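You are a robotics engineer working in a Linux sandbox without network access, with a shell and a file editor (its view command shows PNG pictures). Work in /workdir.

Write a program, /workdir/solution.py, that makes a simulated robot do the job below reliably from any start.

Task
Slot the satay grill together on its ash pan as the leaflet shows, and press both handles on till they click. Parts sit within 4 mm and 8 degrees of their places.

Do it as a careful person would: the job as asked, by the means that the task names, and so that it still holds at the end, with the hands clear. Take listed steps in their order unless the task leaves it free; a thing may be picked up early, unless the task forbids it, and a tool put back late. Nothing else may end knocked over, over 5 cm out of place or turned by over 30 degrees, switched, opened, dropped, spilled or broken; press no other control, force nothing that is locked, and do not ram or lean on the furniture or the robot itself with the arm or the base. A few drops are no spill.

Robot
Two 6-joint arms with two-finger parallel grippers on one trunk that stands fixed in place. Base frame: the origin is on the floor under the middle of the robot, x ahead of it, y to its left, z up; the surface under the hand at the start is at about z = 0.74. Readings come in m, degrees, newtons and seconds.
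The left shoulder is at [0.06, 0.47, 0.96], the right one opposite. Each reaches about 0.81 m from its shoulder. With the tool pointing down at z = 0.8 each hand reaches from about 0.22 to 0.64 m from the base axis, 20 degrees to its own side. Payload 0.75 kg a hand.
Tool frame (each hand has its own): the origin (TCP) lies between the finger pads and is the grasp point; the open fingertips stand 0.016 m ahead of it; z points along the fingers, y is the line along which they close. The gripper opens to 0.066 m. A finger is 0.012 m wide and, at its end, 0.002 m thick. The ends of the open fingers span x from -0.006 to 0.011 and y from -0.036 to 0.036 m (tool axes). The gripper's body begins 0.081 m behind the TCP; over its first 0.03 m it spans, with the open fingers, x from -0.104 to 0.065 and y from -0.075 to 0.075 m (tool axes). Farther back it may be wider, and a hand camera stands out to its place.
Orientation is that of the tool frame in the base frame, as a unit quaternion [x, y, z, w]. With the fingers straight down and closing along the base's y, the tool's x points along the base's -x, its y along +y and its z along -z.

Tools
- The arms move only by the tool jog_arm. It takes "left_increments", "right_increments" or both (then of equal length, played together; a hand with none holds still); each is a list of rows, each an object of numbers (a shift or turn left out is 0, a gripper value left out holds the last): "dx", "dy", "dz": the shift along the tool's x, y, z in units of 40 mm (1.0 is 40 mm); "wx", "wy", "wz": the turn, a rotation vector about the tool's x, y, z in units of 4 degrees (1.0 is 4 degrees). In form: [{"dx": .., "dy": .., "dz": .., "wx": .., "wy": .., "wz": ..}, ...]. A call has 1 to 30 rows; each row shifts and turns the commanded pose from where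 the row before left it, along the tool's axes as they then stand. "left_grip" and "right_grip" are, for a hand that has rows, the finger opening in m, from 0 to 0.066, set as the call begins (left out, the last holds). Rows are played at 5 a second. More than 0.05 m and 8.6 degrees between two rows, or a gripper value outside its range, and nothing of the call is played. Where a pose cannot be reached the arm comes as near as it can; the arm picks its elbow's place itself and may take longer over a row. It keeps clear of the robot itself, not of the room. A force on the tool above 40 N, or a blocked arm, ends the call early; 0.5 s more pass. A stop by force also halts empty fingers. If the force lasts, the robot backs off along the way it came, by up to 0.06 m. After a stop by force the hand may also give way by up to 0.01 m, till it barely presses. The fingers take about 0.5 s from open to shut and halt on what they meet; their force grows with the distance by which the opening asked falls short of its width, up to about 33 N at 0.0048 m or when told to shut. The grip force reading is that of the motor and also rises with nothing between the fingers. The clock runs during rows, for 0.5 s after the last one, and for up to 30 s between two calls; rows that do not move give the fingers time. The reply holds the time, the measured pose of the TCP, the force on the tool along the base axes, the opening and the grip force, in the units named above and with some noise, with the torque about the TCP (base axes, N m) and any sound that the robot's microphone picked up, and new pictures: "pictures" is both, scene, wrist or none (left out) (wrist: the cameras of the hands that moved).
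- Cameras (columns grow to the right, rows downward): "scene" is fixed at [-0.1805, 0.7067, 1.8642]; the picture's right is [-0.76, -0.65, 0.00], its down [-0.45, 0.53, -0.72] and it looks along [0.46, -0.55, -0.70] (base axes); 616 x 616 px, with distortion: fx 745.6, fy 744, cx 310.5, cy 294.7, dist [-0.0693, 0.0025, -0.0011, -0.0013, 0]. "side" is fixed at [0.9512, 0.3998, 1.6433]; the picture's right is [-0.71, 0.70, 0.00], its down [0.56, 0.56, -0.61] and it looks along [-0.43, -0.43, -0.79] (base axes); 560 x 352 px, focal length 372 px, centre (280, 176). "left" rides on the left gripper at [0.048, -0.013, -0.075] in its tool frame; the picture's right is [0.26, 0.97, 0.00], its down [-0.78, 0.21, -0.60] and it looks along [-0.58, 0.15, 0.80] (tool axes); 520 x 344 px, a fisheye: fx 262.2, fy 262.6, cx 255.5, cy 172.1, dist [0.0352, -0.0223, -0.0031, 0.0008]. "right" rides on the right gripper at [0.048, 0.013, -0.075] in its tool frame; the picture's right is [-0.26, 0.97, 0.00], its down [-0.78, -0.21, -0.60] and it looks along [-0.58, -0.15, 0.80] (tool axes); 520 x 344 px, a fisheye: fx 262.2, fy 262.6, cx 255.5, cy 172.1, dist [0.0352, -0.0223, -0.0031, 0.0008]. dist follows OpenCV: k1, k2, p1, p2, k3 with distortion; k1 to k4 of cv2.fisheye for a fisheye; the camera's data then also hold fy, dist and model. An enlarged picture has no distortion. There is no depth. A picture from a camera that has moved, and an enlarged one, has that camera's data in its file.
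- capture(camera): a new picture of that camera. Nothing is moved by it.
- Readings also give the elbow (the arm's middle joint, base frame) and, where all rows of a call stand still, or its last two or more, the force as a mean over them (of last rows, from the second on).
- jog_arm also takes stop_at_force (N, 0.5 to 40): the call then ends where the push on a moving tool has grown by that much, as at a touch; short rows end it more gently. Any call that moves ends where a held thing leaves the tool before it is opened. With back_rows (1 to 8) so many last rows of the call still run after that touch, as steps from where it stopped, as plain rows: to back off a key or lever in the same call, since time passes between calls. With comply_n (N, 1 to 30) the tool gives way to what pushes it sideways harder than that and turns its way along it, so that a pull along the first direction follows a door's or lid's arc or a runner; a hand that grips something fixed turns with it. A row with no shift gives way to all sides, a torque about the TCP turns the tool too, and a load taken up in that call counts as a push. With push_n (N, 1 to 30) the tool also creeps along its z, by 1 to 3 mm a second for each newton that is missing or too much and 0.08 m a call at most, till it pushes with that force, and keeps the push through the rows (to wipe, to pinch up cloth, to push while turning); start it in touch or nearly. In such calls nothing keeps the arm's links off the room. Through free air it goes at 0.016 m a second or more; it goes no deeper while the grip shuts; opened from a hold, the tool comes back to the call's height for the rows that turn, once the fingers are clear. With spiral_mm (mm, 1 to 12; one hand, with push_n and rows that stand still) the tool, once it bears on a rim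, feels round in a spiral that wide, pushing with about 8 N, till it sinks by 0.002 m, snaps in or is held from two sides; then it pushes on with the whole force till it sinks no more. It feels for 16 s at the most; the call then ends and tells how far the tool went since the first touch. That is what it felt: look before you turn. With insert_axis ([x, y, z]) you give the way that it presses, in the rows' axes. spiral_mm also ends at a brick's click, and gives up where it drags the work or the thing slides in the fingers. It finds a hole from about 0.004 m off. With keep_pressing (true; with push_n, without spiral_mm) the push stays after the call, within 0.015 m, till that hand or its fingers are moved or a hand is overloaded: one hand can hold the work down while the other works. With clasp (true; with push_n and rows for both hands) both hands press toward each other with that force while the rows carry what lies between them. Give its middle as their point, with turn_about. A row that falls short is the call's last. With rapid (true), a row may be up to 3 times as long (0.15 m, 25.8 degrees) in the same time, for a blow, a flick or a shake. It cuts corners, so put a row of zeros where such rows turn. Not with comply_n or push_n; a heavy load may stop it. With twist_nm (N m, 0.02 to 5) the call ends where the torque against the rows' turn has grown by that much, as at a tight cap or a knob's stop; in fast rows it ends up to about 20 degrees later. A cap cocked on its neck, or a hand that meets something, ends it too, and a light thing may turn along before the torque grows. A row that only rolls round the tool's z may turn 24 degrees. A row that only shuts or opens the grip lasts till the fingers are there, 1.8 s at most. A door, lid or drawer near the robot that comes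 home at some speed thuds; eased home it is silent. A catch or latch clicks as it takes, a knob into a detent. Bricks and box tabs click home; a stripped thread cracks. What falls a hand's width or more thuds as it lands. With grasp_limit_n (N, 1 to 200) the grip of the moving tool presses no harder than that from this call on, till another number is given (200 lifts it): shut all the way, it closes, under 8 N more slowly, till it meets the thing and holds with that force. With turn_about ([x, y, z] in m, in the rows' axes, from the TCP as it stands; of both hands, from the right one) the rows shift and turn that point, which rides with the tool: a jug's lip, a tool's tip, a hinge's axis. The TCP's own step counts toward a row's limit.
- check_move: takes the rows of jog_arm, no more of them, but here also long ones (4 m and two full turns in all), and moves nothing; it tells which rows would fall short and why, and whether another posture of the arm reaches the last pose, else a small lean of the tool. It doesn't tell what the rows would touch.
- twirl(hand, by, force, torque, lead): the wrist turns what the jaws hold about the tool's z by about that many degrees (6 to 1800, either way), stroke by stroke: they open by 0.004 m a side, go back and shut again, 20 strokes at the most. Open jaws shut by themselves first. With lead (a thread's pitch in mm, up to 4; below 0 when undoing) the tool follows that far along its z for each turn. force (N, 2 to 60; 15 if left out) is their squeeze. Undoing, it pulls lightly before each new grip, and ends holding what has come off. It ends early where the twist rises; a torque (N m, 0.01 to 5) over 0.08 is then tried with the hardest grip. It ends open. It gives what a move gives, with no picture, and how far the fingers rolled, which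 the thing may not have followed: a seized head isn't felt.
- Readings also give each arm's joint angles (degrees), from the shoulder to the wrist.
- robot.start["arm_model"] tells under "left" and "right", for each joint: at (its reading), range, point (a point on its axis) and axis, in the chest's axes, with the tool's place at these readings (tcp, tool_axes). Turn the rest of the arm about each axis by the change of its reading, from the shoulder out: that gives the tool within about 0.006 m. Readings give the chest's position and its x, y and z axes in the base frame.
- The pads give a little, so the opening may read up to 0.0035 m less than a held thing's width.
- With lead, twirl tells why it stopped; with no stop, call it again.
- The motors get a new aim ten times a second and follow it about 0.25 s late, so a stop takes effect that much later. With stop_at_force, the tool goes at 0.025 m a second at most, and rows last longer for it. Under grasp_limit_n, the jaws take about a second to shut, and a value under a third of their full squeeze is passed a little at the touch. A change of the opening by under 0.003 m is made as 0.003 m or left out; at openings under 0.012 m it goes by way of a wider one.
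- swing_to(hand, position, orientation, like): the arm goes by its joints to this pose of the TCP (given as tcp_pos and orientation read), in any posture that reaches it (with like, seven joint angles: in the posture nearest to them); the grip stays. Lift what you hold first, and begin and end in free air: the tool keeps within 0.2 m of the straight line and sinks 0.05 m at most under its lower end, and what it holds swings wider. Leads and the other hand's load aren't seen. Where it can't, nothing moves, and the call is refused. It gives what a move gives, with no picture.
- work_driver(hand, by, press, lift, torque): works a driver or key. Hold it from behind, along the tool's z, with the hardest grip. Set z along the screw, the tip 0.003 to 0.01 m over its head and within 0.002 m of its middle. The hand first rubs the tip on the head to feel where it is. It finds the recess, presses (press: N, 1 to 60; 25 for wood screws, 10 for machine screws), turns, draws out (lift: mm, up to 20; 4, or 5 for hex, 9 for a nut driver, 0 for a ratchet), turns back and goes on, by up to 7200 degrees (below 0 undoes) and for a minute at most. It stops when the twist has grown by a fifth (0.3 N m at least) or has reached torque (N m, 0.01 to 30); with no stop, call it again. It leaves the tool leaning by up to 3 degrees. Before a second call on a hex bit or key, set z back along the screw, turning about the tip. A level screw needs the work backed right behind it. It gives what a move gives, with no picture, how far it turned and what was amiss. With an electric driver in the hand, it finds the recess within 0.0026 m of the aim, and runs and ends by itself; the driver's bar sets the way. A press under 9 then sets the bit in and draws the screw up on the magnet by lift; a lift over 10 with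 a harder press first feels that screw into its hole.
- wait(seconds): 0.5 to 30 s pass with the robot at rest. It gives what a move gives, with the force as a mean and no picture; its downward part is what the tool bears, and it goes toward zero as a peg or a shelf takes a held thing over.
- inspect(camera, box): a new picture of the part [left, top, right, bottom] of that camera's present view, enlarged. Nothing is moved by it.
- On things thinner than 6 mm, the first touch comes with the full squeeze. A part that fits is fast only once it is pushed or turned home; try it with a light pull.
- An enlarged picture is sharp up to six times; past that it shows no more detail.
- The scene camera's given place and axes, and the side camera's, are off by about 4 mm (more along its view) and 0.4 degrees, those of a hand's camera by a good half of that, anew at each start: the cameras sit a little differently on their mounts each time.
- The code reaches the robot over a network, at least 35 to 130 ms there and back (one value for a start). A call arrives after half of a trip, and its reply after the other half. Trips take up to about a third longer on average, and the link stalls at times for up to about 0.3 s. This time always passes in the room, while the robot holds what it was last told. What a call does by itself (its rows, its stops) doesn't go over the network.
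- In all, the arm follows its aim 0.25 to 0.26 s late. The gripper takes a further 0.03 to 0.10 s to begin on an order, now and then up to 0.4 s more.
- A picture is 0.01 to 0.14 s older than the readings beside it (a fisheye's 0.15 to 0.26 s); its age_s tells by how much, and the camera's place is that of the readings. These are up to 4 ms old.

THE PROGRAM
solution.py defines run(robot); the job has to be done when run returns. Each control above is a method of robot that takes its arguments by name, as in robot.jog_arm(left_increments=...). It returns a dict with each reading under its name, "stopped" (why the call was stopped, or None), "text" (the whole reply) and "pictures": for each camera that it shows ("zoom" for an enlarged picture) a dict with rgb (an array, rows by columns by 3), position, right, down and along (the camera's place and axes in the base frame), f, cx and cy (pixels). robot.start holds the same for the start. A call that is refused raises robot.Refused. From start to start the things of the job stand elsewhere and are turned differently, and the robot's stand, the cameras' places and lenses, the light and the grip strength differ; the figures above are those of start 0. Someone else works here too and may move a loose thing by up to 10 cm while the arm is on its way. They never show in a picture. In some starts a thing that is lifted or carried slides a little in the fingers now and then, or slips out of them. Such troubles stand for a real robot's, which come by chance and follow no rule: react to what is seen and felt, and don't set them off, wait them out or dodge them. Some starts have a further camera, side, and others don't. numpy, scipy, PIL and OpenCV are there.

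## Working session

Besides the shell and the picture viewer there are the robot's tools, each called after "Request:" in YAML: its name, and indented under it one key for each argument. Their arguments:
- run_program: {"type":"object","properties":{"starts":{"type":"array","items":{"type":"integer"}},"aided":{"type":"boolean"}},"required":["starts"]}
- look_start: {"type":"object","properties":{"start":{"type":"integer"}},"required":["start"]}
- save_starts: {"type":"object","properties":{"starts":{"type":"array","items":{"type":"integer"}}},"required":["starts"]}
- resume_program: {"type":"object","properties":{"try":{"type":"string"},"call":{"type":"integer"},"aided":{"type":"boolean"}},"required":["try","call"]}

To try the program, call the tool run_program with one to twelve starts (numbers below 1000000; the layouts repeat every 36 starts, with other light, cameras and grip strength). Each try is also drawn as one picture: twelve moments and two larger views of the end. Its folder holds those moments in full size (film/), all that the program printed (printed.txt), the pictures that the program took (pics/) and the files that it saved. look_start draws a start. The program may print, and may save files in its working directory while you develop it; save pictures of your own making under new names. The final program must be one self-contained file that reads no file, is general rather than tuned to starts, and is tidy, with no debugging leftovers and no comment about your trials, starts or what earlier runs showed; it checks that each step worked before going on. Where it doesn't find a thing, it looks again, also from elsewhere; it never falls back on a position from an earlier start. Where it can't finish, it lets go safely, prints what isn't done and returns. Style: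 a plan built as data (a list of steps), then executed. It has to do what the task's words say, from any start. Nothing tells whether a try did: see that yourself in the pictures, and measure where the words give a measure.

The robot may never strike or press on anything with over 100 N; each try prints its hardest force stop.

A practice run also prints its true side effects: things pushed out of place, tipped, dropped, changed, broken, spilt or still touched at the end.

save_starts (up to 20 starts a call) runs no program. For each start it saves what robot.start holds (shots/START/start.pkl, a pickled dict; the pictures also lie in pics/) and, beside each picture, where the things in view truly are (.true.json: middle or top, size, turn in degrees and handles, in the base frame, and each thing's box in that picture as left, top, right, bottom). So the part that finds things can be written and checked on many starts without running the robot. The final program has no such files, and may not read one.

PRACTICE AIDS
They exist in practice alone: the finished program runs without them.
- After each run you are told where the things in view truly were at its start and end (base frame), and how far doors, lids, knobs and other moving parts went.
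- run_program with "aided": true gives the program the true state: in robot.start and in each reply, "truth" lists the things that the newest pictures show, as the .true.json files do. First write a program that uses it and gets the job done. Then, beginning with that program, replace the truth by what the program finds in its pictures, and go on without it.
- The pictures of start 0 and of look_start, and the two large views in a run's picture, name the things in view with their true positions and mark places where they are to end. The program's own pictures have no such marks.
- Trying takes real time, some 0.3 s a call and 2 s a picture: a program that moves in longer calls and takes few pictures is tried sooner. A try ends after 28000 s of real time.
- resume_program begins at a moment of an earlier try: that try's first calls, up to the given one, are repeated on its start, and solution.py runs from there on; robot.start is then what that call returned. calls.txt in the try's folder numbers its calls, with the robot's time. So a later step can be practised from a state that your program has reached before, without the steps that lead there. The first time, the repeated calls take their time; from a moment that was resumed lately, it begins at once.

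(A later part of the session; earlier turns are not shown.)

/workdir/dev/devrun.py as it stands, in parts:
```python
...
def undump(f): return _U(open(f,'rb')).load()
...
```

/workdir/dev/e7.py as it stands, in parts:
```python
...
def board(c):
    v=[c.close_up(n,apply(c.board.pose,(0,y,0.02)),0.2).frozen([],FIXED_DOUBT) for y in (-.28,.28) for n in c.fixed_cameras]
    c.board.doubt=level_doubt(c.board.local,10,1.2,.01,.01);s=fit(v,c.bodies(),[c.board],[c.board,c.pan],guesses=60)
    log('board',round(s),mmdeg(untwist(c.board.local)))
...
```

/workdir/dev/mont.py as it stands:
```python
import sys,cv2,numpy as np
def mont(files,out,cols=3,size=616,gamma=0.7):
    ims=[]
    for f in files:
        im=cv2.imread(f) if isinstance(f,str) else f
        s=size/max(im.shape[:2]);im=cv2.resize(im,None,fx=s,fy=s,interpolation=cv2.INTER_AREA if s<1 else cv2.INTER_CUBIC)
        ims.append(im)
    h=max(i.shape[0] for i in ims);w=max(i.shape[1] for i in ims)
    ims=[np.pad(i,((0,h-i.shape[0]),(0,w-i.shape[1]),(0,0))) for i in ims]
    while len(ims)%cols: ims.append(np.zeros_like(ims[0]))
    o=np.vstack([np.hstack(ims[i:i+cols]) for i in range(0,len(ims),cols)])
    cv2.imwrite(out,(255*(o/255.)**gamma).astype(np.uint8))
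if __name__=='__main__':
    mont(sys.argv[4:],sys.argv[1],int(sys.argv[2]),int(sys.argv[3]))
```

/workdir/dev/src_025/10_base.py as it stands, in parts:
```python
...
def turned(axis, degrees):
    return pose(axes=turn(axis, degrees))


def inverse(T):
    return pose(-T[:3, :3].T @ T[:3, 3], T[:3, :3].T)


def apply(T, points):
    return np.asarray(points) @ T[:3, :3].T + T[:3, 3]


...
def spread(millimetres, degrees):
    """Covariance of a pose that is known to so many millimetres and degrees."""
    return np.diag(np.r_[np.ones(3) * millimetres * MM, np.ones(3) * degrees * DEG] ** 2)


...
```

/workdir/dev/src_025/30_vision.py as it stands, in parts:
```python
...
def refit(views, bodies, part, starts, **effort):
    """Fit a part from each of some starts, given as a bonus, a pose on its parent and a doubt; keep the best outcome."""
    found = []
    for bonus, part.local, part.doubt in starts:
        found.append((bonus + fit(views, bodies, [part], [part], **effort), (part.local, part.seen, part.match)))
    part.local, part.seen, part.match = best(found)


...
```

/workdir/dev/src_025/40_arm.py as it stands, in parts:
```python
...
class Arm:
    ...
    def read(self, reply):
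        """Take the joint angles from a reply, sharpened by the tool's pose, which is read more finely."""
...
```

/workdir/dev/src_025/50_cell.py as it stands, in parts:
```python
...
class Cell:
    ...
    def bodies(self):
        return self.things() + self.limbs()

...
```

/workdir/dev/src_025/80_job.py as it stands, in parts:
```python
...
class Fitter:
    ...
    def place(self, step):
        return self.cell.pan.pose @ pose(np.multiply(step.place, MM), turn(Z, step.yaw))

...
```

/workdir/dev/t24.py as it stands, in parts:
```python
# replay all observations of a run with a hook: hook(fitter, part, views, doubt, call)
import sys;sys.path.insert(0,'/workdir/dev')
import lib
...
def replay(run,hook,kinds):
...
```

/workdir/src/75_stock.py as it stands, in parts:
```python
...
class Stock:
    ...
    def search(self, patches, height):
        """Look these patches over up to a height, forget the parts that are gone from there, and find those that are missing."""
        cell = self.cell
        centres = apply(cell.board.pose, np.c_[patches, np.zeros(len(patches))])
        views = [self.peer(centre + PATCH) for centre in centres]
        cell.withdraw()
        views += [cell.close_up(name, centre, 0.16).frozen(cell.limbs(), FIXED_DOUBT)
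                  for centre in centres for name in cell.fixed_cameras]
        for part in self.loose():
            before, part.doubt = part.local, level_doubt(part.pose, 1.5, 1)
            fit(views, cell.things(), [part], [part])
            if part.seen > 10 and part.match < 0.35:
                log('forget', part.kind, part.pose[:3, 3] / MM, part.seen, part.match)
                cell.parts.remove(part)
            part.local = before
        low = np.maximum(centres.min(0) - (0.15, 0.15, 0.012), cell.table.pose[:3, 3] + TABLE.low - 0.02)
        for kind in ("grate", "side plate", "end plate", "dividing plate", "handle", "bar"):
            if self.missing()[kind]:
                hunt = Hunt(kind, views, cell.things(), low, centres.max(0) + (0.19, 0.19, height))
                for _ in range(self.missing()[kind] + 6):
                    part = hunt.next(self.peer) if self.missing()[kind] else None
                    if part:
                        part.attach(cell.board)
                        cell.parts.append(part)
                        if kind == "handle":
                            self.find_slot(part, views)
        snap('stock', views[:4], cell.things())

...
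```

```bash
cd /workdir; cat > dev/t30.py <<'E'
# leans of the cross plates at each look during side-plate insertion
import sys;sys.path.insert(0,'/workdir/dev')
from t24 import *
def hook(f,part,views,doubt):
    if np.linalg.norm((part.pose-f.cell.pan.pose)[:2,3])>.06: return None
    o=[]
    for n in CROSS_PLATES:
        p=f.fitted[n];keep=p.local,p.seen,p.match;due=f.place(STEPS[n])
        top=lambda:apply(inverse(due)@p.pose,(0,0,.06))[1]/MM
        a=f'{top():5.1f}({p.match:.2f})'
        refit(views,f.cell.bodies(),p,[(0,inverse(f.cell.board.pose)@due@turned(X,l),spread((1.2,.5,.4),(1,.3,.5))) for l in(-5,-2.5,0,2.5,5)])
        o.append(a+f'>{top():5.1f}({p.match:.2f})');p.local,p.seen,p.match=keep
    return ' | '.join(o)+'  plate '+str((inverse(f.cell.pan.pose)@part.pose)[:3,3].round(4)/MM)
for run,n,s in replay(sys.argv[1],hook,['side plate']):
    if s: print(n,s)
E
python3 dev/t30.py 025_start48 > /tmp/a & python3 dev/t30.py 025_start58 > /tmp/b; wait; cat /tmp/a; echo; cat /tmp/b
```

```text
232  -4.7(0.83)> -4.8(0.81) |   0.3(0.89)>  0.3(0.89) |   0.2(0.80)>  0.3(0.80)  plate [51.  -2.7 96.5]
244  -4.3(0.81)> -4.4(0.80) |  -0.2(0.87)> -0.2(0.86) |   0.0(0.73)>  0.0(0.74)  plate [48.1 -1.3 72.7]
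255  -3.4(0.77)> -3.4(0.76) |   1.0(0.86)>  0.9(0.84) |   0.1(0.70)>  0.1(0.68)  plate [49.1  0.4 66. ]
264  -3.5(0.78)> -3.6(0.77) |  -0.1(0.89)> -0.1(0.89) |   0.1(0.69)>  0.2(0.69)  plate [47.7 -1.3 68.8]
275  -4.6(0.81)> -4.8(0.80) |   3.7(0.90)>  3.7(0.88) |   0.2(0.71)>  0.3(0.71)  plate [48.4  3.  78.7]
388  -4.2(0.87)> -4.4(0.88) |   5.7(0.94)>  5.7(0.94) |   0.5(0.79)>  0.5(0.79)  plate [52.4 -5.7 93.9]
400  -4.5(0.89)> -4.6(0.86) |   5.3(0.93)>  5.3(0.92) |   0.5(0.75)>  0.5(0.76)  plate [48.   2.7 69.8]
410  -3.6(0.84)> -3.6(0.84) |   5.7(0.89)>  5.7(0.91) |   0.4(0.75)>  0.4(0.77)  plate [47.1  3.2 63.9]
420  -4.8(0.83)> -4.9(0.84) |   2.3(0.91)>  2.3(0.90) |   0.0(0.76)>  0.1(0.76)  plate [46.9 -1.7 62.9]
430  -2.9(0.84)> -3.0(0.83) |   4.8(0.90)>  4.7(0.90) |   0.3(0.76)>  0.3(0.75)  plate [46.9  1.7 57.9]
439  -4.2(0.83)> -4.4(0.81) |   3.6(0.89)>  3.5(0.89) |   0.2(0.75)>  0.2(0.76)  plate [46.2 -0.1 59.2]
486  -4.4(0.82)> -4.7(0.84) |   0.5(0.91)>  0.4(0.91) |  -4.5(0.85)> -4.6(0.85)  plate [ 56.1  -1.8 100. ]
498  -2.4(0.90)> -2.6(0.90) |   0.4(0.91)>  0.4(0.91) |  -4.4(0.84)> -4.4(0.83)  plate [53.4 -2.5 80.2]
515   0.7(0.88)>  0.5(0.90) |   0.7(0.88)>  0.7(0.87) |   0.2(0.72)>  0.3(0.73)  plate [47.2  0.5 21.8]
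535   0.5(0.84)>  0.5(0.87) |   0.6(0.88)>  0.6(0.86) |   0.1(0.70)>  0.1(0.70)  plate [-47.3  -1.6 100.1]
549   0.2(0.77)>  0.2(0.79) |   0.8(0.84)>  0.7(0.86) |   0.4(0.59)>  0.5(0.62)  plate [-47.    0.1  21.7]

191   2.7(0.96)>  2.7(0.97) |  -0.1(0.88)> -0.3(0.86) |   0.3(0.40)> -3.0(0.54)  plate [-15.    0.3  -0. ]
259   5.2(0.89)>  5.2(0.91) |  -0.2(0.88)> -0.2(0.89) |   0.3(0.72)>  0.3(0.75)  plate [46.9 -1.9 91. ]
272   5.8(0.88)>  5.8(0.86) |   2.8(0.85)>  2.8(0.86) |   0.2(0.62)>  0.3(0.64)  plate [48.   1.3 57. ]
282   4.2(0.87)>  4.2(0.87) |  -0.5(0.87)> -0.5(0.86) |  -0.3(0.63)> -0.3(0.63)  plate [46.8  0.9 61.7]
291   3.3(0.89)>  3.2(0.90) |  -0.6(0.87)> -0.7(0.86) |  -0.2(0.68)> -0.2(0.69)  plate [48.4 -1.2 64.9]
300   5.2(0.87)>  5.2(0.87) |   0.1(0.86)>  0.1(0.88) |  -0.2(0.67)> -0.2(0.70)  plate [49.7  0.5 72.7]
310   5.2(0.88)>  5.2(0.86) |   0.1(0.86)>  0.1(0.87) |  -0.2(0.70)> -0.2(0.71)  plate [49.1 -0.2 72. ]
434  -0.5(0.92)> -0.1(0.91) |   1.0(0.84)>  1.3(0.85) |  -0.0(0.62)>  0.0(0.62)  plate [-48.4  -0.6  94.1]
448  -0.8(0.86)> -0.6(0.90) |   0.3(0.83)>  0.4(0.86) |  -0.1(0.59)> -0.1(0.58)  plate [-47.3  -0.1  21.4]
```

```bash
cd /workdir; cat > dev/t31.py <<'E'
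import sys;sys.path.insert(0,'/workdir/dev')
from lib import *
for d in sorted(glob.glob('/workdir/runs/'+sys.argv[1]+'_start*')):
    t=open(d+'/printed.txt',errors='ignore').read()
    m=re.search(r'STEP far side plate(.*?)(STEP|$)',t,re.S)
    if not m: continue
    n=re.search(r'\[(\d+) \d+s\] way directly \S+ \w#\d+ c\S+ lean\d+ \S+ \S+ s\d+ n\d+\n',m[1])[1]
    f=undump(f'{d}/state_{n}.pkl');o=[]
    for k in CROSS_PLATES:
        a=re.findall('PLACED '+k+r' (\S+) mm (\S+) deg',t)
        o.append('/'.join(x[1] for x in a).rjust(7)+' >%4.1f'%np.degrees((inverse(f.cell.pan.pose)@f.fitted[k].pose)[1,2]))
    print(d[14:17],d.split('start')[1].ljust(2),' |'.join(o),' downs',m[1].count(' down '))
E
python3 dev/t31.py '02[345]'
```

```text
023 16     0.5 >-0.1 |5.1/0.4 >-0.3 |    0.2 >-0.1  downs 8
023 37     0.1 >-0.1 |    0.1 > 0.1 |4.3/0.2 >-0.0  downs 5
023 38 4.3/3.3/0.2 >-0.1 |    0.1 >-0.0 |    0.3 >-0.1  downs 4
023 39     0.2 >-0.2 |    0.1 > 0.0 |    0.2 > 0.2  downs 7
023 41 5.4/0.3 >-0.0 |    0.1 > 0.0 |    0.1 >-0.1  downs 4
023 42 5.6/0.6 >-0.2 |    0.2 >-0.0 |    0.2 >-0.0  downs 15
023 44     0.2 >-0.1 |5.4/5.2/5.2/5.2/5.3/0.1 > 0.0 |    0.2 >-0.1  downs 5
023 45     0.1 >-0.1 |5.1/5.2/0.1 >-0.1 |    0.2 >-0.1  downs 5
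023 48 3.8/5.1/0.1 >-0.1 |    0.1 >-0.1 |    0.1 > 0.1  downs 31
023 49     0.3 >-0.1 |    0.2 >-0.0 |    0.2 >-0.1  downs 4
023 50     0.2 >-0.1 |    0.1 >-0.1 |    0.5 > 0.0  downs 8
023 53 5.4/5.0/0.4 >-0.1 |    0.1 > 0.1 |    0.4 >-0.2  downs 21
024 16     0.5 >-0.1 |    0.1 >-0.0 |    0.1 >-0.0  downs 10
024 18     0.1 >-0.1 |    2.1 > 2.1 |    0.1 >-0.0  downs 5
024 19     0.5 >-0.1 |    0.3 > 0.0 |    0.1 >-0.1  downs 7
024 20 5.4/0.1 >-0.1 |    0.1 > 0.0 |    0.1 > 0.0  downs 5
024 21     0.1 >-0.1 |    0.1 >-0.0 |    0.3 >-0.0  downs 11
024 22     0.3 >-0.2 |    0.2 >-0.1 |4.0/0.1 >-0.0  downs 4
024 23     0.2 >-0.1 |    0.2 > 0.1 |    0.0 >-0.0  downs 5
024 37     0.3 >-0.1 |    0.1 > 0.1 |    0.1 >-0.1  downs 6
024 45     0.2 >-0.1 |5.3/5.2/0.1 >-0.1 |    0.1 >-0.1  downs 5
024 50 4.1/2.7 >-2.6 |    0.3 >-0.0 |    0.3 >-0.2  downs 43
024 52     2.4 > 2.4 |    0.2 >-0.0 |    0.1 >-0.1  downs 9
024 53     0.1 >-0.0 |5.4/0.2 > 0.0 |    0.4 > 0.1  downs 9
025 16 5.4/0.3 >-0.1 |5.2/5.1/0.4 >-0.2 |    0.3 >-0.0  downs 5
025 42     0.2 >-0.1 |    0.1 >-0.1 |    0.2 > 0.0  downs 6
025 43 5.4/3.6/0.1 >-0.1 |5.2/5.3/0.1 > 0.1 |5.0/0.2 >-0.2  downs 5
025 46     0.2 >-0.1 |5.2/0.2 >-0.0 |4.3/0.2 >-0.1  downs 5
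025 48     0.2 >-0.1 |    0.1 >-0.0 |    0.1 >-0.1  downs 67
025 53     0.2 >-0.1 |    0.3 > 0.0 |    0.4 >-0.2  downs 4
025 54     0.3 >-0.1 |    0.1 >-0.0 |    0.3 >-0.0  downs 8
025 57     0.2 >-0.1 |5.3/0.1 >-0.0 |    0.4 >-0.3  downs 5
025 58     2.3 > 2.3 |    0.0 >-0.0 |    0.3 >-0.0  downs 40
025 75     0.1 >-0.1 |    0.1 > 0.1 |    0.2 > 0.0  downs 5
025 76     0.2 >-0.1 |    0.2 > 0.0 |    0.2 > 0.1  downs 5
```

```bash
cd /workdir && wc -l src/*.py && ls dev runs
```

```text
   102 src/10_base.py
   189 src/20_shapes.py
   261 src/30_vision.py
   172 src/35_finding.py
   345 src/40_arm.py
   280 src/50_cell.py
   240 src/60_grips.py
   146 src/70_plan.py
    83 src/75_stock.py
    74 src/78_descent.py
   468 src/80_job.py
  2360 total
dev:
__pycache__
base.py
build.py
devrun.py
dims.py
e1.py
e2.py
e3.py
e4.py
e5.py
e6.py
e7.py
e8.py
ed.py
fric.py
fric2.py
kin.py
l.sh
lib.py
mont.py
q.sh
r1.py
r2.py
r3.py
rect2.py
s.sh
sheet.py
src_009
src_017
src_021
src_022
src_023
src_024
src_025
stub.py
sv1.py
sv2.py
sv3.py
sv4.py
sv5.py
t1.py
t10.py
t11.py
t12.py
t13.py
t14.py
t15.py
t16.py
t17.py
t18.py
t19.py
t2.py
t20.py
t21.py
t22.py
t23.py
t24.py
t25.py
t26.py
t27.py
t28.py
t29.py
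t3.py
t30.py
t31.py
t4.py
t5.py
t6.py
t7.py
t8.py
t9.py

runs:
002_start0
003_start3
004_start17
004_start5
004_start8
005_start5
006_start0
007_start10
007_start13
007_start17
007_start3
007_start5
007_start7
008_start0
008_start7
009_start0
009_start3
009_start5
009_start7
010_start0
011_start0
012_start0
013_start0
014_start0
015_start0
016_start13
016_start3
016_start5
016_start7
017_start1
017_start13
017_start17
017_start2
017_start3
017_start4
017_start6
017_start8
018_start4
019_start4
020_start4
021_start10
021_start11
021_start12
021_start14
021_start17
021_start3
021_start4
021_start5
021_start6
021_start9
022_start0
022_start10
022_start11
022_start15
022_start16
022_start3
022_start39
022_start40
022_start6
022_start7
023_start16
023_start37
023_start38
023_start39
023_start41
023_start42
023_start44
023_start45
023_start48
023_start49
023_start50
023_start53
024_start16
024_start18
024_start19
024_start20
024_start21
024_start22
024_start23
024_start37
024_start45
024_start50
024_start52
024_start53
025_start16
025_start42
025_start43
025_start46
025_start48
025_start50
025_start53
025_start54
025_start57
025_start58
025_start75
025_start76
```

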